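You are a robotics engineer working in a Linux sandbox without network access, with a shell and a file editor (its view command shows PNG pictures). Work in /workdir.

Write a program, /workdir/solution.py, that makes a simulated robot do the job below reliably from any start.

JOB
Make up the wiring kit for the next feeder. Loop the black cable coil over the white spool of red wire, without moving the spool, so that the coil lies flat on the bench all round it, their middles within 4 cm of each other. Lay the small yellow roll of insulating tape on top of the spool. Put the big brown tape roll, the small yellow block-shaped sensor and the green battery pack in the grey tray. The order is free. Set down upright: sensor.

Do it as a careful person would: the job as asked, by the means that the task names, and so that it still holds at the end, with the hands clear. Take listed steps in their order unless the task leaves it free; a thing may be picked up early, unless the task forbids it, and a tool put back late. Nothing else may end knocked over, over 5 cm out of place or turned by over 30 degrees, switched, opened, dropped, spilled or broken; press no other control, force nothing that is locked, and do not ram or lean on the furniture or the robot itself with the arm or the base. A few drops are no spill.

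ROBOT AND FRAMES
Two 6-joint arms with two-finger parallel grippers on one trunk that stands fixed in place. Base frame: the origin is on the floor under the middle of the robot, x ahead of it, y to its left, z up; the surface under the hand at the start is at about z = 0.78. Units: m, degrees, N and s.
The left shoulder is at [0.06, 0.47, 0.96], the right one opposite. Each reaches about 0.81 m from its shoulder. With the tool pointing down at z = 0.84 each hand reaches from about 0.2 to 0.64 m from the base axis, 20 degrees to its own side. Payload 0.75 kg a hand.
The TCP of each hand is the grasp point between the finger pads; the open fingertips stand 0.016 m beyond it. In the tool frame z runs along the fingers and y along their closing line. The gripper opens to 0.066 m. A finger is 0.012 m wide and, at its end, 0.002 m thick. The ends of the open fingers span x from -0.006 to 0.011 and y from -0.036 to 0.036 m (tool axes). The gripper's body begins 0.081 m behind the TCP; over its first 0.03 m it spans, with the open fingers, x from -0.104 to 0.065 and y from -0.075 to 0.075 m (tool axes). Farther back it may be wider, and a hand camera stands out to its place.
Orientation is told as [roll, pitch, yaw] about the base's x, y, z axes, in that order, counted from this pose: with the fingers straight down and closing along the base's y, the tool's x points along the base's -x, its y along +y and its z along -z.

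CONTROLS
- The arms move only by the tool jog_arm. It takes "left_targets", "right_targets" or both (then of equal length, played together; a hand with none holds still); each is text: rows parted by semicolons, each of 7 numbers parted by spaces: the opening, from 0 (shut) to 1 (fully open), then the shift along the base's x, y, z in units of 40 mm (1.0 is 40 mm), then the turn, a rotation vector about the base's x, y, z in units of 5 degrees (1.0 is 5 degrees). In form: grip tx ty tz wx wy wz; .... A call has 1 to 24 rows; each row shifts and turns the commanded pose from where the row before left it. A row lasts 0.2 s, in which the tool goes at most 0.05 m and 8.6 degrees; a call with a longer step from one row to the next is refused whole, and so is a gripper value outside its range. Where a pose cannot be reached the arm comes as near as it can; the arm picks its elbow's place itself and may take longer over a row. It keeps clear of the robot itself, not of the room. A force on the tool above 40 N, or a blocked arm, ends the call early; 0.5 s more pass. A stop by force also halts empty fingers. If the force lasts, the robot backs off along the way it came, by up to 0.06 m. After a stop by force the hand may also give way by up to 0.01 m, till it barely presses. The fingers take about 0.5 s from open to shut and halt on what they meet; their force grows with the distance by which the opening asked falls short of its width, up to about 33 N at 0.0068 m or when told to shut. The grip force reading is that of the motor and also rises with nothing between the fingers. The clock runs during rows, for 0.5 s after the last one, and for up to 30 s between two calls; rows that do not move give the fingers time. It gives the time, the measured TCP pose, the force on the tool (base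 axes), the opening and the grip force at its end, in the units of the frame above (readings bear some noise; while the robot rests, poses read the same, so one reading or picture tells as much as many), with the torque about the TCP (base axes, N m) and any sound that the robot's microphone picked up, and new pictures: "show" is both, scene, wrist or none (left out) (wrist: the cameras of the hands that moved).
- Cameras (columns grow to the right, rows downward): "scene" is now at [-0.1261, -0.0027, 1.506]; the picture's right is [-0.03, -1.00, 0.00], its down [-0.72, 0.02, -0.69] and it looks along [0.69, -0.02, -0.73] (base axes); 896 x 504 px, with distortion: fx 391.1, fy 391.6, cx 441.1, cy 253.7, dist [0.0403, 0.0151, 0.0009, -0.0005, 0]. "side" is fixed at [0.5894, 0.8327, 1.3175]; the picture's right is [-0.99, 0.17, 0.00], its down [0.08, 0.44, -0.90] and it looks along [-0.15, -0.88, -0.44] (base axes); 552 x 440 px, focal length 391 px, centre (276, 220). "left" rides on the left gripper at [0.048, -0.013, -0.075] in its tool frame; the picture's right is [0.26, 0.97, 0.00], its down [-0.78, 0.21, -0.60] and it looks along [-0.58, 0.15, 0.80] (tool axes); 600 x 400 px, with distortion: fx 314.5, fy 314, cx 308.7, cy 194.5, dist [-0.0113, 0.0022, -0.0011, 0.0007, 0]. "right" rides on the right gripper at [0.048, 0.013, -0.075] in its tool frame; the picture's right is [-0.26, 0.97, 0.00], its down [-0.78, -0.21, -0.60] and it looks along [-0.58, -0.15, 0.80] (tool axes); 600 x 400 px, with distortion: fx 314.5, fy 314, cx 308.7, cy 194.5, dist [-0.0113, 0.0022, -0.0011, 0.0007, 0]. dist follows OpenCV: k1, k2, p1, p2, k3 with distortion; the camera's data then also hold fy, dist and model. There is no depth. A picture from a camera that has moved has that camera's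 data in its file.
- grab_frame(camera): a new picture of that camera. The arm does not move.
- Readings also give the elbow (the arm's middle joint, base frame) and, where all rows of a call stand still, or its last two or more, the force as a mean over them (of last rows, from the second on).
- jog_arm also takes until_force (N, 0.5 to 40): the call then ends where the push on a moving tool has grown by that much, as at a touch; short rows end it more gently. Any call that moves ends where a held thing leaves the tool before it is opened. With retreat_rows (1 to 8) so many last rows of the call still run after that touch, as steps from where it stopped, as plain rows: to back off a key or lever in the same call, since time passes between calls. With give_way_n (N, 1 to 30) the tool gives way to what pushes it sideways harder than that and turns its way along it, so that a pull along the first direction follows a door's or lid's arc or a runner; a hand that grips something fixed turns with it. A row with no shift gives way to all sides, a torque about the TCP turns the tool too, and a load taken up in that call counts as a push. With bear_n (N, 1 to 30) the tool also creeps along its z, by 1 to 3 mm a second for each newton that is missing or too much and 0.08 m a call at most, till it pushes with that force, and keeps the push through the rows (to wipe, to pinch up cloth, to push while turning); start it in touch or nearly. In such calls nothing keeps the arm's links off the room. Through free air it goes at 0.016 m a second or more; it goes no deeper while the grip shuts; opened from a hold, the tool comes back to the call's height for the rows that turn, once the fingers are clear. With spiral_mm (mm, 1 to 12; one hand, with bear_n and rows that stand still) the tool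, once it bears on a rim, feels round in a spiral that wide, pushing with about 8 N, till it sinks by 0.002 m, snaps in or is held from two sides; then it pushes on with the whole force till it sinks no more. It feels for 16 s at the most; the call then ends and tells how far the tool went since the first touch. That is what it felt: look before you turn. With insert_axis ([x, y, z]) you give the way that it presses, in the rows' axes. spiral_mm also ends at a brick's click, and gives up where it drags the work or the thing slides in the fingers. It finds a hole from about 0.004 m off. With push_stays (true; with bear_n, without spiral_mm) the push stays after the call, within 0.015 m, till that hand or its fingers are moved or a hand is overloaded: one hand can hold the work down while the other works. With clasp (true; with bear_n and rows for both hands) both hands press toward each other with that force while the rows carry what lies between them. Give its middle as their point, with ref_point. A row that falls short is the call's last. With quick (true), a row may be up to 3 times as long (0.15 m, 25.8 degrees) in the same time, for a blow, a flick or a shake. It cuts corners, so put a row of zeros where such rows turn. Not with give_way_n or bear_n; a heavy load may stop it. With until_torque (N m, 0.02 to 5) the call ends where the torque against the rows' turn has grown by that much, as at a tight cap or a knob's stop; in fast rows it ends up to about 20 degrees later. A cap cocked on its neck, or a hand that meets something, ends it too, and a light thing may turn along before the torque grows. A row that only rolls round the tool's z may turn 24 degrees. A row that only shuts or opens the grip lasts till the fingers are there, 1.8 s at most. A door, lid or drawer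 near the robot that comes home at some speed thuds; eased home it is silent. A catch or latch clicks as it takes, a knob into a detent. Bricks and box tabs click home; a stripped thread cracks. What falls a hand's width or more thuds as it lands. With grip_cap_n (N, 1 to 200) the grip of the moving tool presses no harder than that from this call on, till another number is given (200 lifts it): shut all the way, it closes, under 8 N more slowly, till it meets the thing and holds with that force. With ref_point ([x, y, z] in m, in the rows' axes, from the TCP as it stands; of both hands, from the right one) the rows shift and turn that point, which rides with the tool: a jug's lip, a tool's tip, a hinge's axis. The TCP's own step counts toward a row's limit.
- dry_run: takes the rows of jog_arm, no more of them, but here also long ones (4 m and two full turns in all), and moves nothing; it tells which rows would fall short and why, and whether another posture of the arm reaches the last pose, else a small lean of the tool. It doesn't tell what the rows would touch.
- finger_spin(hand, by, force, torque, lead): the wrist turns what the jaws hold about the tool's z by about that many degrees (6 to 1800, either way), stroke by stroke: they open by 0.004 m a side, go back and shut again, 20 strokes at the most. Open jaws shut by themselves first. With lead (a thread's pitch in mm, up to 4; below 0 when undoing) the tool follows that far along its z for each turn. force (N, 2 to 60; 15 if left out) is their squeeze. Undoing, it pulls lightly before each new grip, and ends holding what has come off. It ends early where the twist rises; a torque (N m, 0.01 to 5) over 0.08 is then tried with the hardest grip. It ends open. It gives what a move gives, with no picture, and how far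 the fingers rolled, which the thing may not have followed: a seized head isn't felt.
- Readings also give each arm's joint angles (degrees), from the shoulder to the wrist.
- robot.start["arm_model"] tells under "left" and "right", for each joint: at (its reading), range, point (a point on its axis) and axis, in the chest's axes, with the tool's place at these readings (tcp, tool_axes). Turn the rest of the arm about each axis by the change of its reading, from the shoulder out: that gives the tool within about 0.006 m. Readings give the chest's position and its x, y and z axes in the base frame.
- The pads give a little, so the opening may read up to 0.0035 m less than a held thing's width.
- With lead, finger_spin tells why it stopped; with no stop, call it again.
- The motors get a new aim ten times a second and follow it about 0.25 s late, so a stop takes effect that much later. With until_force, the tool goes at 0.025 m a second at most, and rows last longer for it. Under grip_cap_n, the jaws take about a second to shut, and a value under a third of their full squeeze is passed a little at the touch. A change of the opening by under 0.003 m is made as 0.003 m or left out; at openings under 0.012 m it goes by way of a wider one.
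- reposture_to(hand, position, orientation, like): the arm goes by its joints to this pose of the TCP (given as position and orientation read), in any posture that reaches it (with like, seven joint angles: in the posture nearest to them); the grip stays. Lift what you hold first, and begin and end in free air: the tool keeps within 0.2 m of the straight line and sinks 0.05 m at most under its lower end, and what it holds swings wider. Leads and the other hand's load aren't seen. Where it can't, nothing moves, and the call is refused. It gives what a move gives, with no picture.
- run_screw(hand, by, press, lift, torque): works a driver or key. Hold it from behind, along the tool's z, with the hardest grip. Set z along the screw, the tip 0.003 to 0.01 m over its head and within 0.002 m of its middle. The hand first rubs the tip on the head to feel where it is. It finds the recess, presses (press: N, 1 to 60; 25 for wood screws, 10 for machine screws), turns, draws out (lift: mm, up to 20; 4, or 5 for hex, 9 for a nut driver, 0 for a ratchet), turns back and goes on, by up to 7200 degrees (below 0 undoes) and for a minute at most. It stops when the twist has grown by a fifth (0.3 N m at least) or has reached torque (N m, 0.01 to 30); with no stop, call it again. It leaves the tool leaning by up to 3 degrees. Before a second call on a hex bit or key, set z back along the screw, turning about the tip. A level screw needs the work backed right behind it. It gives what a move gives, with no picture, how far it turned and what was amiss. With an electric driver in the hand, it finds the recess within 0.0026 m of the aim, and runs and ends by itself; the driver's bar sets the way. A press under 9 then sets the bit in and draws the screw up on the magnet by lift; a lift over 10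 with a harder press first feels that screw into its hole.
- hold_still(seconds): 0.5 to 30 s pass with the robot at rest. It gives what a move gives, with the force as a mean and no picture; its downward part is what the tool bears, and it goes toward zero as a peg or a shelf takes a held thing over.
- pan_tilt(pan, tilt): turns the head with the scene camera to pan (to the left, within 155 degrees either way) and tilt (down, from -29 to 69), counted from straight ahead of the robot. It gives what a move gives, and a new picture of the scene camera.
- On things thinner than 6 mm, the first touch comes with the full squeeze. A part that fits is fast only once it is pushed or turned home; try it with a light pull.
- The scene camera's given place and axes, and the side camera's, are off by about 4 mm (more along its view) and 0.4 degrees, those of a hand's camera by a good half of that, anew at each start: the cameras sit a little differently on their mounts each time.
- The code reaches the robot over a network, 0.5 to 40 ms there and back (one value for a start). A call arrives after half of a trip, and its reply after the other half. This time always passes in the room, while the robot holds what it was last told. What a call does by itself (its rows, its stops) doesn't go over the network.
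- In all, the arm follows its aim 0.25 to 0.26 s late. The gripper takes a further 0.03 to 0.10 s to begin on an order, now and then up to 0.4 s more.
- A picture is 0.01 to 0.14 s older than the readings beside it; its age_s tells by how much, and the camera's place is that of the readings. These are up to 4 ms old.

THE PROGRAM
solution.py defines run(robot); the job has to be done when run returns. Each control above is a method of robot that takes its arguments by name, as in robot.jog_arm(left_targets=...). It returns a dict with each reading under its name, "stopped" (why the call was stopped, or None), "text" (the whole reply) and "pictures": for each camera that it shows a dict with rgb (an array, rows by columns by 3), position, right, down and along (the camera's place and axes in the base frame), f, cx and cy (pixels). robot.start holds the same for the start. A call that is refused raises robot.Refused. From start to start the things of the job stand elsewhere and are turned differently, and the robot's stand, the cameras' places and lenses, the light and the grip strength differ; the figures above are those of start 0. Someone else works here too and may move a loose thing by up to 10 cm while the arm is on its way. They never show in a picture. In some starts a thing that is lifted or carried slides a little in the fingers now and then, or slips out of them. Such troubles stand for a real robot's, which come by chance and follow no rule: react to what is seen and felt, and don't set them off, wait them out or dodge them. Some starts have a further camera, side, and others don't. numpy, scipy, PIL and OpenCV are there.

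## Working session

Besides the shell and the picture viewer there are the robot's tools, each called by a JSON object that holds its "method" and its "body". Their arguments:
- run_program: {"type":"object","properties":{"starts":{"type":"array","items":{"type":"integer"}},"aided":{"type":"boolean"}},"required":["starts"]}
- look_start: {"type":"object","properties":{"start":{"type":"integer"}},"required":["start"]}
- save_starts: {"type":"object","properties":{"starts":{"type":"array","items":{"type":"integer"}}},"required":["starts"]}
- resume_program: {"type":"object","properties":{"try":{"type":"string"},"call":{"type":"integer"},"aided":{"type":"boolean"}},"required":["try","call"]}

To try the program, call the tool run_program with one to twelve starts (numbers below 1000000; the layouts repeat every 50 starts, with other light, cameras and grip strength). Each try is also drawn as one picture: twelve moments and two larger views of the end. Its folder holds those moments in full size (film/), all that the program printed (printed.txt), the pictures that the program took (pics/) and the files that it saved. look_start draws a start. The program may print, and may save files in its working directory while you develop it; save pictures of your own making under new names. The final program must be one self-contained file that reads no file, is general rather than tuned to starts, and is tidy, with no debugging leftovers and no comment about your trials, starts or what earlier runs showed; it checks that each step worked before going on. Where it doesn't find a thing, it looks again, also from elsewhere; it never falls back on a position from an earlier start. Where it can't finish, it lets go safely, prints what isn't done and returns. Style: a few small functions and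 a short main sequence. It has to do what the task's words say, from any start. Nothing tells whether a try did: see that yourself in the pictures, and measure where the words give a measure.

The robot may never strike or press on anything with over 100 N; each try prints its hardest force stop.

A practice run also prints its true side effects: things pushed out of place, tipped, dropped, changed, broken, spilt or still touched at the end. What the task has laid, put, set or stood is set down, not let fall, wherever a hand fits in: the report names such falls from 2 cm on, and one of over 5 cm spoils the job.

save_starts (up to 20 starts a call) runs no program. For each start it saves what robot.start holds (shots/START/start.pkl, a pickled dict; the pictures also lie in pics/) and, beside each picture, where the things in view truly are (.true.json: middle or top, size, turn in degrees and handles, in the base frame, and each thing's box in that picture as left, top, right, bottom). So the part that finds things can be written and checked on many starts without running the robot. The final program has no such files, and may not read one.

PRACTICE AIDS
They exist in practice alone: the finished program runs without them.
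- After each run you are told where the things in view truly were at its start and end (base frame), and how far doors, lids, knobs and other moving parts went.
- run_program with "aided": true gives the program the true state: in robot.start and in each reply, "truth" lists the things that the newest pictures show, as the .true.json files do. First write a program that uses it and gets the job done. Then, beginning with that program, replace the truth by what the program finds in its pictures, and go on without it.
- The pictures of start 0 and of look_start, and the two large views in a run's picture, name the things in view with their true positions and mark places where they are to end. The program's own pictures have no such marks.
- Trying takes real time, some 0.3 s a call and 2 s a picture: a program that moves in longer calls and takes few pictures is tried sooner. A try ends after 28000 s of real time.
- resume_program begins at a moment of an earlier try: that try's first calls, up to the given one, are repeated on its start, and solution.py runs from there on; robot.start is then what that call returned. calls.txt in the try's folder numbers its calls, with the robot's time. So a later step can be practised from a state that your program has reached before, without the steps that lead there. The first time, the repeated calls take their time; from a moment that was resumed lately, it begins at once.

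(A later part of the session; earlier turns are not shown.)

```bash
cd /workdir && cat src/g_plan.py
```

```text
# ---------------------------------------------------------------- planning

TILTS = (-20, -10, 0, 10, 20, 28, 35, 42, 48)
YAWS = np.arange(0, 360, 15)
ROOM_TO_TAKE, ROOM_TO_LEAVE, RUN_UP, COIL_LEAN = 0.022, 0.009, 0.014, 8
RISES = {"coil": 0.105, "tape": 0.035, "tray": 0.045}
Plan = collections.namedtuple("Plan", "cost side grasp width goal")
Goals = collections.namedtuple("Goals", "poses costs")
NO_PLAN = Plan(np.inf, None, None, None, None)


def shortfall(value, wanted, least):
    """A cost that is 0 from the wanted value up, 4 at the least value and endless below that."""
    return np.where(value < least, np.inf, 4 * ramp(value, wanted, least)**2)


def pinches(points, rotations):
    return rigid(points - rotations @ PAD, rotations)


def box_grasps(name):
    """Grasps across the narrow sides of a box, from all round."""
    half_x, half_y, _, _, height, _ = BULKS[name]
    grasps, widths = [], []
    for axes, width in ((np.eye(3), 2 * half_y), (turn("Z", 90), 2 * half_x), (turn("X", 90), height)):
        if width < 0.055:
            flips, tilts, backs = grid((0, 180), np.arange(0, 360, 7.5), (0.005, 0.01) if name == "sensor" else 0.01)
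            rotations = axes @ turn("ZY", flips, tilts) @ FINGERS_DOWN
            grasps.append(pinches(UP * height / 2 - rotations[..., 2] * backs[:, None], rotations))
            widths += [width] * len(tilts)
    return np.concatenate(grasps), np.array(widths)


def wall_grasps(name):
    """Grasps of a ring's or the tray's wall, all the way round."""
    if name == "tray":
        spots = [(x, y, 0.021, 0) for x in np.linspace(-0.07, 0.07, 7) for y in (-0.068, 0.068)]
        spots, width = np.array(spots + [(x, y, 0.021, 90) for x in (-0.098, 0.098) for y in (-0.04, -0.02, 0, 0.02, 0.04)]), 0.005
    else:
        _, _, inside, outside, _, _ = BULKS[name]
        height = {"roll": 0.04, "tape": 0.017, "coil": 0.021}[name]
        spots, width = np.c_[circle((outside - inside) / 2, height, len(YAWS)), YAWS + 90], outside + inside
    spot, flips, tilts = grid(range(len(spots)), (0, 180), {"coil": (-8, 0, 8), "roll": TILTS[:-2]}.get(name, TILTS))
    leans = np.where(flips, -COIL_LEAN, COIL_LEAN) * (name == "coil")
    rotations = turn("ZYX", spots[spot, 3] + flips, -tilts, leans) @ FINGERS_DOWN
    return pinches(spots[spot, :3] + rotations[..., 2] * 0.016 * (name == "roll"), rotations), np.full(len(spot), width)


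def grasps_of(name):
    """Tool poses in a thing's frame, and how wide the thing is at each."""
    return box_grasps(name) if name in BOXES else wall_grasps(name)


def hand_points(opening):
    """Points on the fingers and on the gripper's body, in the tool frame."""
    fingers = []
    for sign in (-1, 1):
        tip, middle, root = finger_sections(FINGER, opening, sign)
        loops = np.vstack([np.linspace(tip, middle, 4), np.linspace(middle, root, 3)[1:]])
        fingers.append(loops.reshape(-1, 3))
    front = np.column_stack(grid(np.linspace(-0.104, 0.065, 6), np.linspace(-0.075, 0.075, 7), -0.081))
    flanks = np.column_stack(grid((-0.104, 0.065), np.linspace(-0.075, 0.075, 5), (-0.111, -0.14)))
    camera = np.column_stack(grid(0.055, (-0.03, 0, 0.03), -0.068))
    return np.vstack(fingers), np.vstack([front, flanks, camera])


def footprint(name, rest):
    """Points that cover a thing as seen from above, a little over its foot."""
    hull = cv2.convexHull(apply(rest, SHAPES[name].corners)[:, :2].astype(np.float32))[:, 0]
    ends = zip(hull, np.roll(hull, 1, 0))
    rim = np.vstack([np.linspace(a, b, int(np.linalg.norm(b - a) / 0.008) + 1, endpoint=False) for a, b in ends])
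    rings = [rim] + [rim.mean(0) + (rim[::3] - rim.mean(0)) * k for k in (0.8, 0.58, 0.25)[:2 if name == "coil" else 3]]
    return np.pad(np.vstack(rings), ((0, 0), (0, 1)), constant_values=0.018)


def clearance(obstacles, points):
    distances = [distance_to(name, pose, points).min(-1) for name, pose in obstacles]
    return np.min([np.ones(points.shape[:-2]), *distances], axis=0)


def obstacles_for(layout, name):
    return [(other, pose) for other, pose in layout.items() if other != name]


def viewpoint(tools, distance):
    """Back along the fingers, from where the hand's camera shows what they are about to take."""
    return shifted(tools, tools[..., :3, 0] * 0.008 - tools[..., :3, 2] * distance)


def reach_cost(side, tools, *others):
    """How awkward tool poses are, together with the other poses that go with them."""
    leaning = ((180 - tilt_of(tools)) / 45)**2 + 2 * np.maximum(tools[:, 2, 0], 0)**2
    return leaning + 0.4 * shortfall(joint_margin(joints_for(side, np.stack([tools, *others]))).min(0), 14, 0)


def crowding_cost(obstacles, tools, openings):
    """How near the hand comes to the bench, to other things and to the robot's trunk at these tool poses."""
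    cost = np.zeros(len(tools))
    for opening in np.unique(openings):
        chosen = openings == opening
        fingers, body = (apply(tools[chosen], points) for points in hand_points(opening))
        cost[chosen] = (shortfall(clearance(obstacles, fingers), 0.011, 0.001)
                        + shortfall(fingers[..., 2].min(-1) - BENCH, 0.004, 0.002)
                        + shortfall(np.minimum(clearance(obstacles, body), body[..., 2].min(-1) - BENCH - 0.01), 0.025, 0.002)
                        + shortfall(body[..., 0].min(-1), 0.16, 0.125))
    return cost


def taking_cost(obstacles, side, tools, widths):
    costs = reach_cost(side, tools, shifted(tools, UP * 0.05), viewpoint(tools, 0.11))
    usable = np.isfinite(costs)
    costs[usable] += crowding_cost(obstacles, tools[usable], np.minimum(widths[usable] + ROOM_TO_TAKE, FULL_OPENING))
    return costs


def best_placing(layout, name, side, grasps, widths, costs, goals):
    """The best pairing of one of the grasps with one of the goals."""
    grasp, goal = grid(np.flatnonzero(np.isfinite(costs)), np.flatnonzero(np.isfinite(goals.costs)))
    if not len(grasp):
        return NO_PLAN
    tools = goals.poses[goal] @ grasps[grasp]
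    total = costs[grasp] + goals.costs[goal] + reach_cost(side, tools, shifted(tools, UP * RISES.get(name, 0.065)))
    total += np.sum(((joints_for(side, tools) - joints_for(side, layout[name] @ grasps)[grasp]) / 200)**2, -1)
    plan = NO_PLAN
    for batch in np.array_split(np.argsort(total), len(total) // 1500 + 1)[:8]:
        if total[batch[0]] + 1 < plan.cost:
            total[batch] += crowding_cost(obstacles_for(layout, name), tools[batch], widths[grasp[batch]] + ROOM_TO_LEAVE)
            k = batch[total[batch].argmin()]
            plan = best_of(plan, Plan(total[k], side, grasps[grasp[k]], widths[grasp[k]], goals.poses[goal[k]]))
    return plan


def best_of(*plans):
    return min(plans, key=lambda plan: plan.cost)


def plan_move(layout, name, goals, holds=None):
    """The best hand, grasp and goal for a thing that stands somewhere."""
    grasps, widths = holds or grasps_of(name)
    costs = {side: taking_cost(obstacles_for(layout, name), side, layout[name] @ grasps, widths) for side in SIDES}
    return best_of(*(best_placing(layout, name, side, grasps, widths, costs[side], goals) for side in SIDES))


def cheapest(poses, costs, groups, count):
    """The cheapest few goals of each group."""
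    kept = np.concatenate([np.flatnonzero(groups == group)[np.argsort(costs[groups == group])[:count]]
                           for group in np.unique(groups)])
    kept = kept[np.isfinite(costs[kept])]
    return Goals(poses[kept], costs[kept])


def varied(goals, variants, costs=0):
    """Each goal with each of the variants, which are poses in the goal's own frame."""
    return Goals((goals.poses[:, None] @ variants).reshape(-1, 4, 4), (goals.costs[:, None] + costs + np.zeros(len(variants))).ravel())


def resting(name, pose):
    """A thing at the origin, resting on the face that is lowest in this pose."""
    rest = set_on(name, rigid((0, 0, 0), pose[:3, :3]), 0)
    level = rest[:3, 0] if abs(rest[2, 0]) < 0.5 else rest[:3, 2]
    return standing(0, 0, 0, -bearing(level)) @ centred(name, rest)


def bench_goals(layout, name, rest):
    """Free places on the bench, where both arms are at ease."""
    x, y = grid(np.arange(0.29, 0.5, 0.025), np.arange(-0.33, 0.34, 0.03))
    places = standing(x, y, BENCH)
    obstacles = obstacles_for(layout, name) + [("coil", layout["spool"])] * ("spool" in layout and name != "coil")
    rim = footprint(name, rest)
    rim = np.vstack([rim, circle(np.linalg.norm(rim[:, :2], axis=1).max(), 0.018)])
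    costs = shortfall(clearance(obstacles, apply(places, rim)), 0.04, 0.006) + apart(places, layout[name])
    return varied(cheapest(places, costs, np.round(y / 0.15), 5), standing(0, 0, 0, YAWS) @ rest)


def stopover_goals(layout, name, goals):
    """Places on the bench from which one of the hands brings a thing to its goals with ease."""
    (grasps, widths), rest = grasps_of(name), resting(name, layout[name])
    on_bench = crowding_cost([], shifted(rest, [0.5, 0, BENCH]) @ grasps, widths)
    last = best_of(*(best_placing(layout, name, side, grasps, widths, on_bench, goals) for side in SIDES))
    poses, costs = bench_goals(layout, name, rest)
    if last.goal is None:
        return Goals(poses, costs + np.inf)
    widths = np.full(len(poses), last.width)
    return Goals(poses, costs + taking_cost(obstacles_for(layout, name), last.side, poses @ last.grasp, widths) + last.cost + 2)


def loading_shoulder(tray):
    return SHOULDERS["left" if tray[1, 3] > -0.005 else "right"]


def roll_berth(tray):
    """The roll's place in the tray's frame: at the end that is farther from the arm that loads it."""
    shoulder = apply(inverse(tray), loading_shoulder(tray)[None])[0]
    return standing(-0.039 * np.sign(shoulder[0]), 0, TRAY_FLOOR)


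def tray_goals(layout, name, packed):
    """Free places in the tray that leave room for what is still to come."""
    tray, berth = layout["tray"], roll_berth(layout["tray"])
    rest = resting(name, layout[name] if name == "battery" else np.eye(4))
    obstacles = [(other, pose) for other, pose in obstacles_for(layout, name) if apart(pose, tray) < 0.12]
    if name != "roll":
        obstacles.append(("berth", layout["roll"] if "roll" in packed else tray @ berth))
    x, y, yaws = grid(np.arange(-0.08, 0.081, 0.004), np.arange(-0.048, 0.049, 0.004), 0 if name in ROUND else YAWS[:12])
    places = tray @ standing(x, y, TRAY_FLOOR, yaws)
    costs = shortfall(clearance(obstacles, apply(places, footprint(name, rest))), 0.011, 0.002)
    if name == "roll":
        costs += np.interp(np.abs(x - berth[0, 3]), (0, 0.012, 0.09), (0, 1.5, 2.5)) * (len(packed) < 2)
    elif not {"sensor", "battery"} & set(packed):
        costs += ramp(np.abs(y), 0.045 if name == "sensor" else 0.03, 0.01) * 3
    groups, count, turns = (np.round(x / 0.012), 8, YAWS) if name in ROUND else (yaws, 30, np.array([0, 180]))
    return varied(cheapest(places, costs, groups, count), standing(0, 0, 0, turns) @ rest)


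def plan_nudge(layout):
    """The plan to push the roll on to its berth with the shut fingertips, if it stands short of it."""
    roll, tray = layout["roll"], layout["tray"]
    way = tray[:3, 0] * (roll_berth(tray) - inverse(tray) @ roll)[0, 3]
    if np.linalg.norm(way) < 0.011:
        return NO_PLAN
    rotations = turn("ZY", *grid(YAWS, np.negative(TILTS))) @ FINGERS_DOWN
    rotations = rotations[rotations[..., 2] @ way >= 0]
    tools = rigid(roll[:3, 3] - unit(way) * (0.052 + RUN_UP) + UP * 0.034 - rotations @ FINGERTIP, rotations)
    goals = Goals(shifted(roll, way + unit(way) * RUN_UP)[None], np.zeros(1))
    return plan_move(layout, "roll", goals, (inverse(roll) @ tools, np.zeros(len(tools))))


def spool_top_goals(layout):
    return Goals(standing(*layout["spool"][:2, 3], BENCH + SPOOL_HEIGHT, YAWS), np.zeros(len(YAWS)))


def round_spool_goals(layout):
    x, y = grid(*[np.arange(-0.012, 0.013, 0.004)] * 2)
    places = standing(layout["spool"][0, 3] + x, layout["spool"][1, 3] + y, BENCH)
    others = [(name, pose) for name, pose in obstacles_for(layout, "coil") if apart(pose, layout["spool"]) > 0.04]
    costs = (shortfall(clearance(others, apply(places, footprint("coil", np.eye(4)))), 0.008, 0.001)
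             + shortfall(0.017 - np.hypot(x, y), 0.017, 0.004))
    heights, yaws = grid((0, 0.008, 0.016), YAWS)
    return varied(cheapest(places, costs, 0 * x, 16), standing(0, 0, heights, yaws), heights * 100)


def tray_trouble(layout, trays):
    """What it costs to leave the tray at these poses: it may be in the coil's way, or far from the arm that loads it."""
    gap = distance_to("coil", layout["spool"], apply(trays, footprint("tray", np.eye(4)))).min(-1)
    far = np.linalg.norm((trays @ roll_berth(layout["tray"]))[..., :2, 3] - loading_shoulder(layout["tray"])[:2], axis=-1)
    return (np.maximum(0.008 - gap, 0) / 0.005)**2 + (np.maximum(far - 0.675, 0) / 0.02)**2


def tray_shift_goals(layout):
    """Places for the tray that are still well within its own place."""
    home = layout["tray"]
    x, y, yaws = grid(*[np.arange(-0.04, 0.041, 0.005)] * 2, np.arange(-20, 21, 5))
    trays = standing(home[0, 3] + x, home[1, 3] + y, BENCH, yaw_of(home) + yaws)
    room = clearance(obstacles_for(layout, "tray"), apply(trays, footprint("tray", np.eye(4))))
    costs = (tray_trouble(layout, trays) + shortfall(0.0395 - np.hypot(x, y), 0.0395, 0) / 4 + (yaws / 25)**2
             + shortfall(room, 0.012, 0.003))
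    return cheapest(trays, costs, yaws, 8)


KIT = ("roll", "sensor", "battery")
BASES = {"tape": "spool", "coil": "spool", "roll": "tray", "sensor": "tray", "battery": "tray"}


def is_in_place(layout, name):
    if not {name, BASES[name]} <= set(layout):
        return False
    pose, base = layout[name], layout[BASES[name]]
    foot = apply(pose, SHAPES[name].corners)[:, 2].min() - BENCH
    if name == "tape":
        return apart(pose, base) < 0.02 and abs(foot - SPOOL_HEIGHT) < 0.01
    if name == "coil":
        return apart(pose, base) < 0.028 and foot < 0.01 and tilt_of(pose) < 6
    inside = outside_rectangle(apply(inverse(base) @ pose, SHAPES[name].corners)[:, :2], TRAY_INSIDE).max() < 0.004
    return inside and foot < 0.014 and (name != "sensor" or tilt_of(pose) < 10)


def goals_for(layout, name):
    """Where a thing is to go next; a sensor that lies is first stood up on the bench, a quarter turn at a time."""
    if name == "sensor" and tilt_of(layout[name]) > 60:
        goals = bench_goals(layout, name, resting(name, rigid(rotation=turn("X", 90 * (tilt_of(layout[name]) > 135)))))
        leans = np.array([[0, 16, -16, 0, 0], [0, 0, 0, 16, -16]])
        return varied(goals, rigid(UP * 0.004 * leans.any(0)[:, None], turn("XY", *leans)), leans.any(0))
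    if name in KIT:
        return tray_goals(layout, name, [other for other in KIT if other != name and is_in_place(layout, other)])
    return spool_top_goals(layout) if name == "tape" else round_spool_goals(layout)


def plan_sensor(layout, goals, plan_to):
    """Of the plans for each side of the tray and each way round, the one that leaves the battery the easiest way in."""
    def total(plan):
        after = {**layout, "sensor": plan.goal}
        return plan.cost + min(plan_move(after, "battery", goals_for(after, "battery")).cost, 12)

    local = inverse(layout["tray"]) @ goals.poses
    groups = 2 * (local[:, 1, 3] > 0) + (np.abs(local[:, 0, 0]) > 0.7)
    plans = [plan_to(layout, "sensor", Goals(goals.poses, np.where(groups == group, goals.costs, np.inf))) for group in range(4)]
    return min((plan for plan in plans if plan.goal is not None), key=total, default=NO_PLAN)


def best_route(layout, name, plan_to):
    """The plan to a thing's goal or, where that is too awkward, to a stopover on the bench."""
    if not {name, BASES[name]} <= set(layout):
        return NO_PLAN
    goals = goals_for(layout, name)
    if name == "sensor" and tilt_of(layout[name]) <= 60 and "battery" in layout and not is_in_place(layout, "battery"):
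        direct = plan_sensor(layout, goals, plan_to)
    else:
        direct = plan_to(layout, name, goals)
    return direct if direct.cost < 7 else best_of(direct, plan_to(layout, name, stopover_goals(layout, name, goals)))
```

{"method": "run_program", "body": {"starts": [29,38,37,12,3,22], "aided": true}}

```text
start 29: the program ran to its end; ended at 434 s after 225 calls; force stops 0; side effects: none; picture: runs/021_start29/film.png
truly, at the start (base frame, m): tied cable coil middle [0.415, -0.316, 0.805], turned -101.0 degrees; assembly bench near end top [0.65, -0.15, 0.78], turned 180.0 degrees; insulating tape middle [0.331, -0.039, 0.789], turned -155.0 degrees; wire spool middle [0.496, -0.031, 0.812], turned 180.0 degrees; tape roll middle [0.311, 0.187, 0.804], turned 129.0 degrees; parts tray top [0.656, 0.082, 0.784], turned -100.0 degrees; new photo sensor middle [0.462, 0.206, 0.797], turned -179.0 degrees; driver battery middle [0.541, 0.28, 0.804], turned 70.0 degrees; parts tray middle [0.656, 0.082, 0.795], turned -100.0 degrees
truly, at the end (base frame, m): tied cable coil middle [0.489, -0.034, 0.805], turned -76.0 degrees; assembly bench near end top [0.65, -0.15, 0.78], turned 180.0 degrees; insulating tape middle [0.498, -0.031, 0.853], turned -152.0 degrees; wire spool middle [0.496, -0.031, 0.812], turned 180.0 degrees; tape roll middle [0.662, 0.079, 0.807], turned 120.0 degrees; parts tray top [0.658, 0.119, 0.784], turned -82.0 degrees; new photo sensor middle [0.689, 0.173, 0.8], turned 144.0 degrees; driver battery middle [0.63, 0.169, 0.807], turned 143.0 degrees; test feeder plug middle [0.45, -0.55, 0.828], turned 180.0 degrees; rubber stamp middle [0.45, 0.5, 0.819], turned 180.0 degrees; ink pad middle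 [0.41, 0.67, 0.788], turned 180.0 degrees; test feeder outfeed shaft middle [0.504, -0.777, 0.896], turned to 0.0 degrees (shut 0.0, open 360.0); test feeder outfeed shaft middle [0.539, -0.777, 0.913], turned to 0.0 degrees (shut 0.0, open 360.0); test feeder outfeed shaft middle [0.575, -0.777, 0.931], turned to 0.0 degrees (shut 0.0, open 360.0); test feeder outfeed shaft middle [0.611, -0.777, 0.949], turned to 0.0 degrees (shut 0.0, open 360.0); test feeder gate knob middle [0.6, -0.808, 1.138], turned to 90.0 degrees (shut 0.0, open 180.0)
truly, parts that move: test feeder outfeed shaft turns from 0 (shut) to 360 (open) degrees: 0 at the start, 0 to 0 on the way, 0 at the end; test feeder outfeed shaft turns from 0 (shut) to 360 (open) degrees: 0 at the start, 0 to 0 on the way, 0 at the end; test feeder gate knob turns from 0 (shut) to 180 (open) degrees: 90 at the start, 90 to 90 on the way, 90 at the end; test feeder gate slides from 0 (shut) to 8 (open) mm: 3.7 at the start, 3.7 to 3.7 on the way, 3.7 at the end; test feeder outfeed shaft turns from 0 (shut) to 360 (open) degrees: 0 at the start, 0 to 0 on the way, 0 at the end; test feeder outfeed shaft turns from 0 (shut) to 360 (open) degrees: 0 at the start, 0 to 0 on the way, 0 at the end; test feeder outfeed shaft turns from 0 (shut) to 360 (open) degrees: 0 at the start, 0 to 0 on the way, 0 at the end

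start 38: the program ran to its end; ended at 413 s after 209 calls; force stops 0; side effects: none; picture: runs/021_start38/film.png
truly, at the start (base frame, m): tied cable coil middle [0.502, -0.337, 0.805], turned -88.0 degrees; assembly bench near end top [0.6, -0.2, 0.78], turned 180.0 degrees; insulating tape middle [0.31, -0.165, 0.789], turned 122.0 degrees; wire spool middle [0.433, -0.092, 0.812], turned 180.0 degrees; tape roll middle [0.347, 0.134, 0.804], turned -108.0 degrees; parts tray top [0.617, 0.029, 0.784], turned -65.0 degrees; new photo sensor middle [0.235, 0.192, 0.797], turned 122.0 degrees; driver battery middle [0.441, 0.341, 0.804], turned -130.0 degrees; parts tray middle [0.617, 0.029, 0.795], turned -65.0 degrees; rubber stamp middle [0.4, 0.45, 0.819], turned 180.0 degrees
truly, at the end (base frame, m): tied cable coil middle [0.434, -0.095, 0.805], turned -104.0 degrees; assembly bench near end top [0.6, -0.2, 0.78], turned 180.0 degrees; insulating tape middle [0.434, -0.092, 0.853], turned 120.0 degrees; wire spool middle [0.433, -0.092, 0.812], turned 180.0 degrees; tape roll middle [0.597, 0.016, 0.807], turned -147.0 degrees; parts tray top [0.589, 0.059, 0.784], turned -70.0 degrees; new photo sensor middle [0.533, 0.101, 0.8], turned -85.0 degrees; driver battery middle [0.59, 0.111, 0.807], turned 154.0 degrees; test feeder plug middle [0.4, -0.6, 0.828], turned 180.0 degrees; rubber stamp middle [0.4, 0.45, 0.819], turned 180.0 degrees; ink pad middle [0.36, 0.62, 0.788], turned 180.0 degrees; test feeder outfeed shaft middle [0.454, -0.827, 0.896], turned to 0.0 degrees (shut 0.0, open 360.0); test feeder outfeed shaft middle [0.489, -0.827, 0.913], turned to 0.0 degrees (shut 0.0, open 360.0); test feeder outfeed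 shaft middle [0.525, -0.827, 0.931], turned to 0.0 degrees (shut 0.0, open 360.0); test feeder outfeed shaft middle [0.561, -0.827, 0.949], turned to 0.0 degrees (shut 0.0, open 360.0); test feeder gate middle [0.574, -0.827, 1.171], slid to 0.0037 (shut 0.0, open 0.008)
truly, parts that move: test feeder outfeed shaft turns from 0 (shut) to 360 (open) degrees: 0 at the start, 0 to 0 on the way, 0 at the end; test feeder gate slides from 0 (shut) to 8 (open) mm: 3.7 at the start, 3.7 to 3.7 on the way, 3.7 at the end; test feeder gate knob turns from 0 (shut) to 180 (open) degrees: 90 at the start, 90 to 90 on the way, 90 at the end; test feeder outfeed shaft turns from 0 (shut) to 360 (open) degrees: 0 at the start, 0 to 0 on the way, 0 at the end; test feeder outfeed shaft turns from 0 (shut) to 360 (open) degrees: 0 at the start, 0 to 0 on the way, 0 at the end; test feeder outfeed shaft turns from 0 (shut) to 360 (open) degrees: 0 at the start, 0 to 0 on the way, 0 at the end; test feeder outfeed shaft turns from 0 (shut) to 360 (open) degrees: 0 at the start, 0 to 0 on the way, 0 at the end; test feeder outfeed shaft turns from 0 (shut) to 360 (open) degrees: 0 at the start, 0 to 0 on the way, 0 at the end

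start 37: the program ran to its end; ended at 445 s after 233 calls; force stops 0; side effects: none; picture: runs/021_start37/film.png
truly, at the start (base frame, m): tied cable coil middle [0.478, -0.354, 0.805], turned -98.0 degrees; assembly bench near end top [0.6, -0.2, 0.78], turned -180.0 degrees; insulating tape middle [0.295, -0.136, 0.789], turned 59.0 degrees; wire spool middle [0.446, -0.046, 0.812], turned -180.0 degrees; tape roll middle [0.397, 0.185, 0.804], turned -84.0 degrees; parts tray top [0.651, 0.086, 0.784], turned -4.0 degrees; new photo sensor middle [0.26, 0.232, 0.797], turned -114.0 degrees; driver battery middle [0.508, 0.331, 0.804], turned -133.0 degrees; rubber stamp middle [0.4, 0.45, 0.819], turned -180.0 degrees; parts tray middle [0.651, 0.086, 0.795], turned -4.0 degrees; pliers middle [0.649, 0.358, 0.788], turned 180.0 degrees
truly, at the end (base frame, m): tied cable coil middle [0.444, -0.047, 0.805], turned -41.0 degrees; assembly bench near end top [0.6, -0.2, 0.78], turned -180.0 degrees; insulating tape middle [0.448, -0.044, 0.853], turned 62.0 degrees; wire spool middle [0.446, -0.046, 0.812], turned -180.0 degrees; tape roll middle [0.667, 0.135, 0.807], turned -38.0 degrees; parts tray top [0.629, 0.112, 0.784], turned 17.0 degrees; new photo sensor middle [0.568, 0.138, 0.8], turned 17.0 degrees; driver battery middle [0.587, 0.083, 0.807], turned 137.0 degrees; test feeder plug middle [0.4, -0.6, 0.828], turned -180.0 degrees; rubber stamp middle [0.4, 0.45, 0.819], turned -180.0 degrees; ink pad middle [0.36, 0.62, 0.788], turned -180.0 degrees; test feeder outfeed shaft middle [0.454, -0.827, 0.896], turned to 0.0 degrees (shut 0.0, open 360.0); test feeder outfeed shaft middle [0.489, -0.827, 0.913], turned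 to 0.0 degrees (shut 0.0, open 360.0); test feeder outfeed shaft middle [0.526, -0.827, 0.931], turned to 0.0 degrees (shut 0.0, open 360.0); test feeder outfeed shaft middle [0.561, -0.827, 0.949], turned to 0.0 degrees (shut 0.0, open 360.0); test feeder gate knob middle [0.551, -0.858, 1.138], turned to 90.0 degrees (shut 0.0, open 180.0)
truly, parts that move: test feeder outfeed shaft turns from 0 (shut) to 360 (open) degrees: 0 at the start, 0 to 0 on the way, 0 at the end; test feeder gate slides from 0 (shut) to 8 (open) mm: 3.7 at the start, 3.7 to 3.7 on the way, 3.7 at the end; test feeder gate knob turns from 0 (shut) to 180 (open) degrees: 90 at the start, 90 to 90 on the way, 90 at the end; test feeder outfeed shaft turns from 0 (shut) to 360 (open) degrees: 0 at the start, 0 to 0 on the way, 0 at the end; test feeder outfeed shaft turns from 0 (shut) to 360 (open) degrees: 0 at the start, 0 to 0 on the way, 0 at the end; test feeder outfeed shaft turns from 0 (shut) to 360 (open) degrees: 0 at the start, 0 to 0 on the way, 0 at the end; test feeder outfeed shaft turns from 0 (shut) to 360 (open) degrees: 0 at the start, 0 to 0 on the way, 0 at the end; test feeder outfeed shaft turns from 0 (shut) to 360 (open) degrees: 0 at the start, 0 to 0 on the way, 0 at the end

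start 12: the program ran to its end; ended at 494 s after 259 calls; force stops 0; side effects: none; picture: runs/021_start12/film.png
truly, at the start (base frame, m): tied cable coil middle [0.451, -0.371, 0.805], turned 7.0 degrees; assembly bench near end top [0.6, -0.2, 0.78], turned 180.0 degrees; insulating tape middle [0.271, -0.125, 0.789], turned -103.0 degrees; wire spool middle [0.461, -0.17, 0.812], turned 180.0 degrees; tape roll middle [0.349, 0.123, 0.804], turned -67.0 degrees; parts tray top [0.608, 0.023, 0.784], turned -9.0 degrees; new photo sensor middle [0.301, 0.303, 0.797], turned 57.0 degrees; driver battery middle [0.451, 0.294, 0.804], turned 140.0 degrees; parts tray middle [0.608, 0.023, 0.795], turned -9.0 degrees; rubber stamp middle [0.4, 0.45, 0.819], turned 180.0 degrees
truly, at the end (base frame, m): tied cable coil middle [0.462, -0.171, 0.805], turned 31.0 degrees; assembly bench near end top [0.6, -0.2, 0.78], turned 180.0 degrees; insulating tape middle [0.464, -0.168, 0.853], turned -115.0 degrees; wire spool middle [0.461, -0.17, 0.812], turned 180.0 degrees; tape roll middle [0.615, 0.058, 0.807], turned -67.0 degrees; parts tray top [0.573, 0.048, 0.784], turned 7.0 degrees; new photo sensor middle [0.517, 0.086, 0.8], turned -174.0 degrees; driver battery middle [0.528, 0.027, 0.807], turned 127.0 degrees; test feeder plug middle [0.4, -0.6, 0.828], turned 180.0 degrees; rubber stamp middle [0.4, 0.45, 0.819], turned 180.0 degrees; ink pad middle [0.36, 0.62, 0.788], turned 180.0 degrees; test feeder outfeed shaft middle [0.454, -0.827, 0.896], turned to 0.0 degrees (shut 0.0, open 360.0); test feeder outfeed shaft middle [0.489, -0.827, 0.913], turned to 0.0 degrees (shut 0.0, open 360.0); test feeder outfeed shaft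 middle [0.525, -0.827, 0.931], turned to 0.0 degrees (shut 0.0, open 360.0); test feeder outfeed shaft middle [0.561, -0.827, 0.949], turned to 0.0 degrees (shut 0.0, open 360.0); test feeder gate middle [0.574, -0.827, 1.171], slid to 0.0037 (shut 0.0, open 0.008)
truly, parts that move: test feeder outfeed shaft turns from 0 (shut) to 360 (open) degrees: 0 at the start, 0 to 0 on the way, 0 at the end; test feeder outfeed shaft turns from 0 (shut) to 360 (open) degrees: 0 at the start, 0 to 0 on the way, 0 at the end; test feeder gate knob turns from 0 (shut) to 180 (open) degrees: 90 at the start, 90 to 90 on the way, 90 at the end; test feeder gate slides from 0 (shut) to 8 (open) mm: 3.7 at the start, 3.7 to 3.7 on the way, 3.7 at the end; test feeder outfeed shaft turns from 0 (shut) to 360 (open) degrees: 0 at the start, 0 to 0 on the way, 0 at the end; test feeder outfeed shaft turns from 0 (shut) to 360 (open) degrees: 0 at the start, 0 to 0 on the way, 0 at the end; test feeder outfeed shaft turns from 0 (shut) to 360 (open) degrees: 0 at the start, 0 to 0 on the way, 0 at the end

start 3: the program ran to its end; ended at 427 s after 201 calls; force stops 0; side effects: none; picture: runs/021_start3/film.png
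truly, at the start (base frame, m): tied cable coil middle [0.486, -0.355, 0.805], turned 179.0 degrees; assembly bench near end top [0.6, -0.25, 0.78], turned 180.0 degrees; insulating tape middle [0.274, -0.302, 0.789], turned -19.0 degrees; wire spool middle [0.377, -0.156, 0.812], turned 180.0 degrees; tape roll middle [0.318, 0.106, 0.804], turned -86.0 degrees; parts tray top [0.611, -0.043, 0.784], turned 17.0 degrees; new photo sensor middle [0.274, 0.278, 0.797], turned -123.0 degrees; driver battery middle [0.463, 0.303, 0.804], turned 154.0 degrees; rubber stamp middle [0.4, 0.4, 0.819], turned 180.0 degrees; parts tray middle [0.611, -0.043, 0.795], turned 17.0 degrees
truly, at the end (base frame, m): tied cable coil middle [0.381, -0.16, 0.805], turned -160.0 degrees; assembly bench near end top [0.6, -0.25, 0.78], turned 180.0 degrees; insulating tape middle [0.378, -0.156, 0.853], turned -9.0 degrees; wire spool middle [0.377, -0.156, 0.812], turned 180.0 degrees; tape roll middle [0.628, -0.075, 0.807], turned -115.0 degrees; parts tray top [0.585, -0.076, 0.784], turned 17.0 degrees; new photo sensor middle [0.518, -0.059, 0.8], turned -134.0 degrees; driver battery middle [0.463, 0.303, 0.804], turned 154.0 degrees; test feeder plug middle [0.4, -0.65, 0.828], turned 180.0 degrees; ink pad middle [0.36, 0.57, 0.788], turned 180.0 degrees; rubber stamp middle [0.4, 0.4, 0.819], turned 180.0 degrees; test feeder outfeed shaft middle [0.454, -0.877, 0.896], turned to 0.0 degrees (shut 0.0, open 360.0); test feeder outfeed shaft middle [0.489, -0.877, 0.913], turned to 0.0 degrees (shut 0.0, open 360.0); test record pad middle [0.62, 0.59, 0.783], turned 180.0 degrees; test feeder outfeed shaft middle [0.525, -0.877, 0.931], turned to 0.0 degrees (shut 0.0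, open 360.0); test record pad middle [0.62, 0.45, 0.783], turned 180.0 degrees
truly, parts that move: test feeder gate slides from 0 (shut) to 8 (open) mm: 3.7 at the start, 3.7 to 3.7 on the way, 3.7 at the end; test feeder gate knob turns from 0 (shut) to 180 (open) degrees: 90 at the start, 90 to 90 on the way, 90 at the end; test feeder outfeed shaft turns from 0 (shut) to 360 (open) degrees: 0 at the start, 0 to 0 on the way, 0 at the end; test feeder outfeed shaft turns from 0 (shut) to 360 (open) degrees: 0 at the start, 0 to 0 on the way, 0 at the end; test feeder outfeed shaft turns from 0 (shut) to 360 (open) degrees: 0 at the start, 0 to 0 on the way, 0 at the end; test feeder outfeed shaft turns from 0 (shut) to 360 (open) degrees: 0 at the start, 0 to 0 on the way, 0 at the end; test feeder outfeed shaft turns from 0 (shut) to 360 (open) degrees: 0 at the start, 0 to 0 on the way, 0 at the end

start 22: the program ran to its end; ended at 465 s after 231 calls; force stops 0; side effects: none; picture: runs/021_start22/film.png
truly, at the start (base frame, m): tied cable coil middle [0.508, -0.381, 0.805], turned -1.0 degrees; assembly bench near end top [0.6, -0.2, 0.78], turned -180.0 degrees; insulating tape middle [0.306, -0.094, 0.789], turned -103.0 degrees; wire spool middle [0.484, -0.144, 0.812], turned -180.0 degrees; tape roll middle [0.356, 0.149, 0.804], turned 9.0 degrees; parts tray top [0.578, 0.018, 0.784], turned -163.0 degrees; new photo sensor middle [0.215, 0.219, 0.797], turned -20.0 degrees; driver battery middle [0.298, 0.416, 0.804], turned 117.0 degrees; rubber stamp middle [0.4, 0.45, 0.819], turned -180.0 degrees; parts tray middle [0.578, 0.018, 0.795], turned -163.0 degrees
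truly, at the end (base frame, m): tied cable coil middle [0.483, -0.149, 0.805], turned 29.0 degrees; assembly bench near end top [0.6, -0.2, 0.78], turned -180.0 degrees; insulating tape middle [0.486, -0.143, 0.853], turned -118.0 degrees; wire spool middle [0.484, -0.144, 0.812], turned -180.0 degrees; tape roll middle [0.611, 0.066, 0.807], turned 15.0 degrees; parts tray top [0.566, 0.059, 0.784], turned -179.0 degrees; new photo sensor middle [0.507, 0.021, 0.8], turned 151.0 degrees; driver battery middle [0.517, 0.082, 0.807], turned -13.0 degrees; test feeder plug middle [0.4, -0.6, 0.828], turned -180.0 degrees; rubber stamp middle [0.4, 0.45, 0.819], turned -180.0 degrees; ink pad middle [0.36, 0.62, 0.788], turned -180.0 degrees; test feeder outfeed shaft middle [0.454, -0.827, 0.896], turned to 0.0 degrees (shut 0.0, open 360.0); test feeder outfeed shaft middle [0.489, -0.827, 0.913], turned to 0.0 degrees (shut 0.0, open 360.0); test feeder outfeed shaft middle [0.526, -0.827, 0.931], turned to 0.0 degrees (shut 0.0, open 360.0); test feeder outfeed shaft middle [0.561, -0.827, 0.949], turned to 0.0 degrees (shut 0.0, open 360.0); test feeder gate middle [0.574, -0.827, 1.171], slid to 0.0037 (shut 0.0, open 0.008)
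truly, parts that move: test feeder outfeed shaft turns from 0 (shut) to 360 (open) degrees: 0 at the start, 0 to 0 on the way, 0 at the end; test feeder gate slides from 0 (shut) to 8 (open) mm: 3.7 at the start, 3.7 to 3.7 on the way, 3.7 at the end; test feeder gate knob turns from 0 (shut) to 180 (open) degrees: 90 at the start, 90 to 90 on the way, 90 at the end; test feeder outfeed shaft turns from 0 (shut) to 360 (open) degrees: 0 at the start, 0 to 0 on the way, 0 at the end; test feeder outfeed shaft turns from 0 (shut) to 360 (open) degrees: 0 at the start, 0 to 0 on the way, 0 at the end; test feeder outfeed shaft turns from 0 (shut) to 360 (open) degrees: 0 at the start, 0 to 0 on the way, 0 at the end; test feeder outfeed shaft turns from 0 (shut) to 360 (open) degrees: 0 at the start, 0 to 0 on the way, 0 at the end
```

```bash
cd /workdir && python3 sm.py 021 | sed 's/down\[[^]]*\]/down/g' | fold -w 250; tail -30 runs/021_start3/out.txt | cut -c1-220
```

```text
== 021_start12 | tray l3.0 t20 w0.0025 down | tape r1.5 t-0 w0.0137 down | coil r2.7 t-8 w0.0477 L16:coil@s*:moved0.71/0.6e(-6,0,3 tilt 15/15) sag22 down | roll l3.3 t28 w0.0137 !! 103 (left): the held thing left the tool [] L24:roll@s:found0.81/1.0e
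(0,0,0) | roll l3.3 t28 w0.0139 L28:roll@l*:moved0.52/0.3e(0,-4,-1 tilt 3/1) down | NUDGE l2.6 t28 w0.0 | sensor l1.8 t-15 w0.0391 L38:sens@l*:moved0.83/0.8e(0,0,1,-0d tilt 1/2) down <the sensor slid in the fingers> | sensor l1.8 t-15 w0.0391 down | 
battery l2.2 t30 w0.0446 down | None none | None none <The kit is made up.> <cpu 102 calls 259 looks 59>
== 021_start22 | tray l2.1 t20 w0.0024 down | tape r1.5 t-0 w0.0137 down | coil r2.7 t-0 w0.0505 sag12 down | roll l3.0 t28 w0.0141 L25:roll@l*:moved0.70/0.4e(2,-3,0 tilt 7/8) down | NUDGE l2.0 t28 w0.0 | sensor l2.5 t-23 w0.0189 down | battery l1.5 
t23 w0.0444 !! 188 (left): the held thing left the tool ['heard: thud'] L44:batt@s:found0.61/1.0e(1,-1,0,0d) | battery l1.5 t23 w0.0444 down | None none | None none <The kit is made up.> <cpu 104 calls 231 looks 54>
== 021_start29 | tray l9.2 t28 w0.0024 down | tape r2.7 t20 L6:tape@r:moved0.77/0.5e(2,1,0) <the tape (moved)> | tape r2.8 t20 w0.0143 down | coil r4.3 t-0 w0.046 sag20 down | roll l4.7 t35 w0.0143 L26:roll@l*:moved0.64/0.3e(-7,-2,0 tilt 4/7) down | 
NUDGE l3.6 t35 w0.0 | sensor l4.0 t38 w0.0187 down | battery l2.6 t30 w0.0444 down | None none | None none <The kit is made up.> <cpu 92 calls 225 looks 50>
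== 021_start3 | tray r2.8 t20 w0.0025 down | tape r1.5 t-0 w0.0132 down | coil r2.8 t8 w0.049 sag16 down | roll r3.0 t28 w0.013 down | NUDGE r1.7 t28 w0.0 | sensor l3.7 t0 w0.0187 down | sensor r1.3 t22 w0.0187 down | None none L47:batt@s:found0.57/1
.0e(3,3,0,3d) L47:batt@l:found0.65/1.0e(1,0,0,1d) | None none <Not done: the battery pack is not in the tray> <cpu 107 calls 201 looks 48>
== 021_start37 | tray l3.6 t20 w0.0022 down | tape r2.0 t10 L6:tape@r:moved0.88/0.6e(-5,1,1) <the tape (moved)> | tape r2.0 t10 w0.0126 down | coil r2.8 t-0 w0.0508 sag9 L21:coil@s*:moved0.55/0.6e(-2,-2,9 tilt 6/2) <the coil (moved)> L22:coil@s*:move
d0.64/0.6e(-2,0,-1 tilt 3/2) sag7 down | roll l3.5 t35 w0.0152 down | NUDGE l1.9 t35 w0.0 | sensor l1.6 t-23 w0.0388 down | battery l1.7 t30 w0.0444 down | None none | None none <The kit is made up.> <cpu 95 calls 233 looks 54>
== 021_start38 | tray l5.1 t28 w0.0024 down | tape r1.5 t-0 w0.0129 down | coil r2.8 t-0 w0.0465 sag14 down | roll l3.6 t35 w0.015 down | NUDGE l2.7 t35 w0.0 | sensor l2.7 t-22 w0.0189 down | battery l1.8 t30 w0.0444 down | None none | None none <The
 kit is made up.> <cpu 86 calls 209 looks 48>
  L30 c126 t259 r spoo@s:0.39/0.7 coil@s:0.71/0.9 roll@s:0.76/0.4 tape@s:0.67/1.0 tray@s:0.59/0.6 stam@s:0.77/1.0 batt@s:0.57/1.0 sens@s:0.58/1.0 roll@r:0.79/0.7e(4,2,1) tray@r:0.75/0.5e(2,2,0,-0d)
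PLAN sensor left cost 3.7 tilt 0 w 0.020 q [ -60.   44.   78.   -0.   56. -120.] goal [0.29 0.06 0.78]
  L31 c130 t274 l spoo@s:0.42/0.7 coil@s:0.71/0.9 roll@s:0.77/1.0 tape@s:0.67/1.0 tray@s:0.55/0.7 sens@s:0.57/1.0 sens@l:0.65/1.0e(2,1,0,1d)
  L32 c132 t277 l spoo@s:0.42/0.7 coil@s:0.70/0.9 roll@s:0.77/1.0 tape@s:0.67/1.0 tray@s:0.52/0.7 batt@s:0.43/0.2 sens@s:0.47/0.4 stam@l:0.29/0.3e(4,5,-5,-1d) sens@l:0.67/1.0e(3,1,0,0d)
  L33 c138 t286 l spoo@s:0.41/0.7 coil@s:0.70/0.9 roll@s:0.76/1.0 tape@s:0.66/1.0 tray@s:0.53/0.7 batt@s:0.53/0.4 sens@l:0.71/1.0e(2,2,0,-0d)
    shut c139 width 0.0187 32.8
  L34 c142 t293 l spoo@s:0.41/0.7 coil@s:0.70/0.9 roll@s:0.77/1.0 tape@s:0.67/1.0 tray@s:0.54/0.7 sens@l*:0.66/0.5e(2,3,0,0d)
  L35 c145 t299 l spoo@s:0.41/0.7 coil@s:0.69/0.9 roll@s:0.76/1.0 tape@s:0.67/1.0 tray@s:0.62/0.4 stam@s:0.80/0.5 sens@l*:0.66/0.5e(5,2,1,0d)
    goal c145 sensor held [0.002 0.    0.028] sag 1 q [ -60.   50.   75.   -1.   66. -121.] z 0.78
  L36 c147 t304 l spoo@s:0.41/0.7 coil@s:0.70/0.9 roll@s:0.77/1.0 tape@s:0.67/1.0 tray@s:0.62/0.5 stam@s:0.76/0.4 sens@l*:0.66/0.5e(5,2,0,0d tilt 0/1)
  L37 c149 t307 l spoo@s:0.41/0.7 coil@s:0.66/0.9 roll@s:0.77/1.0 tape@s:0.68/1.0 tray@s:0.58/0.7 stam@s:0.81/0.3 sens@l*:0.64/0.5e(5,2,0,0d)
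    let go c153 sensor lowest -0.1 tilt 0.4 F [3.9, -5.1, 13.2] 0.0187
  L38 c159 t322 l spoo@s:0.41/0.7 coil@s:0.69/0.9 roll@s:0.76/1.0 tape@s:0.67/1.0 tray@s:0.64/0.3 stam@s:0.81/0.6 batt@s:0.59/0.3 sens@s:0.76/0.4 sens@l:0.64/1.0e(4,2,1,1d)
PLAN sensor right cost 1.3 tilt 22 w 0.020 q [41. 31. 53.  3. 45. -7.] goal [ 0.52  -0.057  0.784]
  L39 c165 t342 r spoo@s:0.40/0.3 coil@s:0.77/0.4 roll@s:0.70/0.3 stam@s:0.78/1.0 batt@s:0.57/1.0 sens@r:0.47/1.0e(3,0,1,0d)
  L40 c167 t345 r coil@s:0.78/0.3 roll@s:0.77/1.0 tray@s:0.53/0.3 stam@s:0.78/1.0 batt@s:0.57/1.0 sens@r:0.45/0.9e(3,0,1,0d)
  L41 c172 t352 r roll@s:0.76/1.0 tray@s:0.57/0.4 stam@s:0.78/1.0 batt@s:0.56/1.0 sens@r:0.44/1.0e(3,0,0,0d)
    shut c173 width 0.0187 33.1
  L42 c176 t362 r spoo@s:0.43/0.5 coil@s:0.70/0.5 stam@s:0.78/1.0 batt@s:0.58/1.0 sens@r*:0.40/0.5e(2,0,0,0d)
  L43 c179 t371 r spoo@s:0.41/0.7 coil@s:0.71/0.9 tape@s:0.66/1.0 tray@s:0.53/0.4 stam@s:0.79/1.0 batt@s:0.56/1.0 roll@r:0.83/0.6e(4,2,1) tray@r:0.67/0.3e(3,1,0,-0d) sens@r*:0.38/0.6e(2,2,0,-0d)
    goal c179 sensor held [ 0.011 -0.001  0.029] sag 23 q [41. 35. 49.  3. 54. -6.] z 0.784
  L44 c182 t379 r spoo@s:0.41/0.7 coil@s:0.71/0.9 tape@s:0.67/1.0 tray@s:0.56/0.3 stam@s:0.78/1.0 batt@s:0.57/1.0 roll@r:0.85/0.5e(4,2,1) tray@r:0.59/0.4e(3,2,0,-0d) sens@r*:0.34/0.6e(4,3,0,0d tilt 0/1)
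  L45 c185 t385 r spoo@s:0.41/0.7 coil@s:0.69/0.8 tape@s:0.67/1.0 stam@s:0.78/1.0 batt@s:0.57/1.0 tray@r:0.75/0.5e(3,2,0,-0d)
    let go c189 sensor lowest -0.9 tilt 0.6 F [-4.2, -3.6, 9.8] 0.0187
  L46 c195 t401 r spoo@s:0.41/0.7 coil@s:0.73/0.9 roll@s:0.77/0.1 tape@s:0.68/1.0 tray@s:0.62/0.5 stam@s:0.77/1.0 batt@s:0.57/1.0 sens@s:0.65/0.6 roll@r:0.80/0.7e(4,2,1) tray@r:0.66/0.6e(3,2,0,-0d) sens@r:0.47/1.0e(4,2,1
PLAN None none
  L47 c200 t420 survey spoo@s:0.42/0.7 coil@s:0.70/0.9 roll@s:0.78/1.0 tape@s:0.66/1.0 tray@s:0.56/0.7 stam@s:0.79/1.0 batt@s:found0.57/1.0e(3,3,0,3d) sens@s:0.66/1.0 batt@l:found0.65/1.0e(1,0,0,1d)
PLAN None none
Not done: the battery pack is not in the tray
cpu 107 calls 201 looks 48
```

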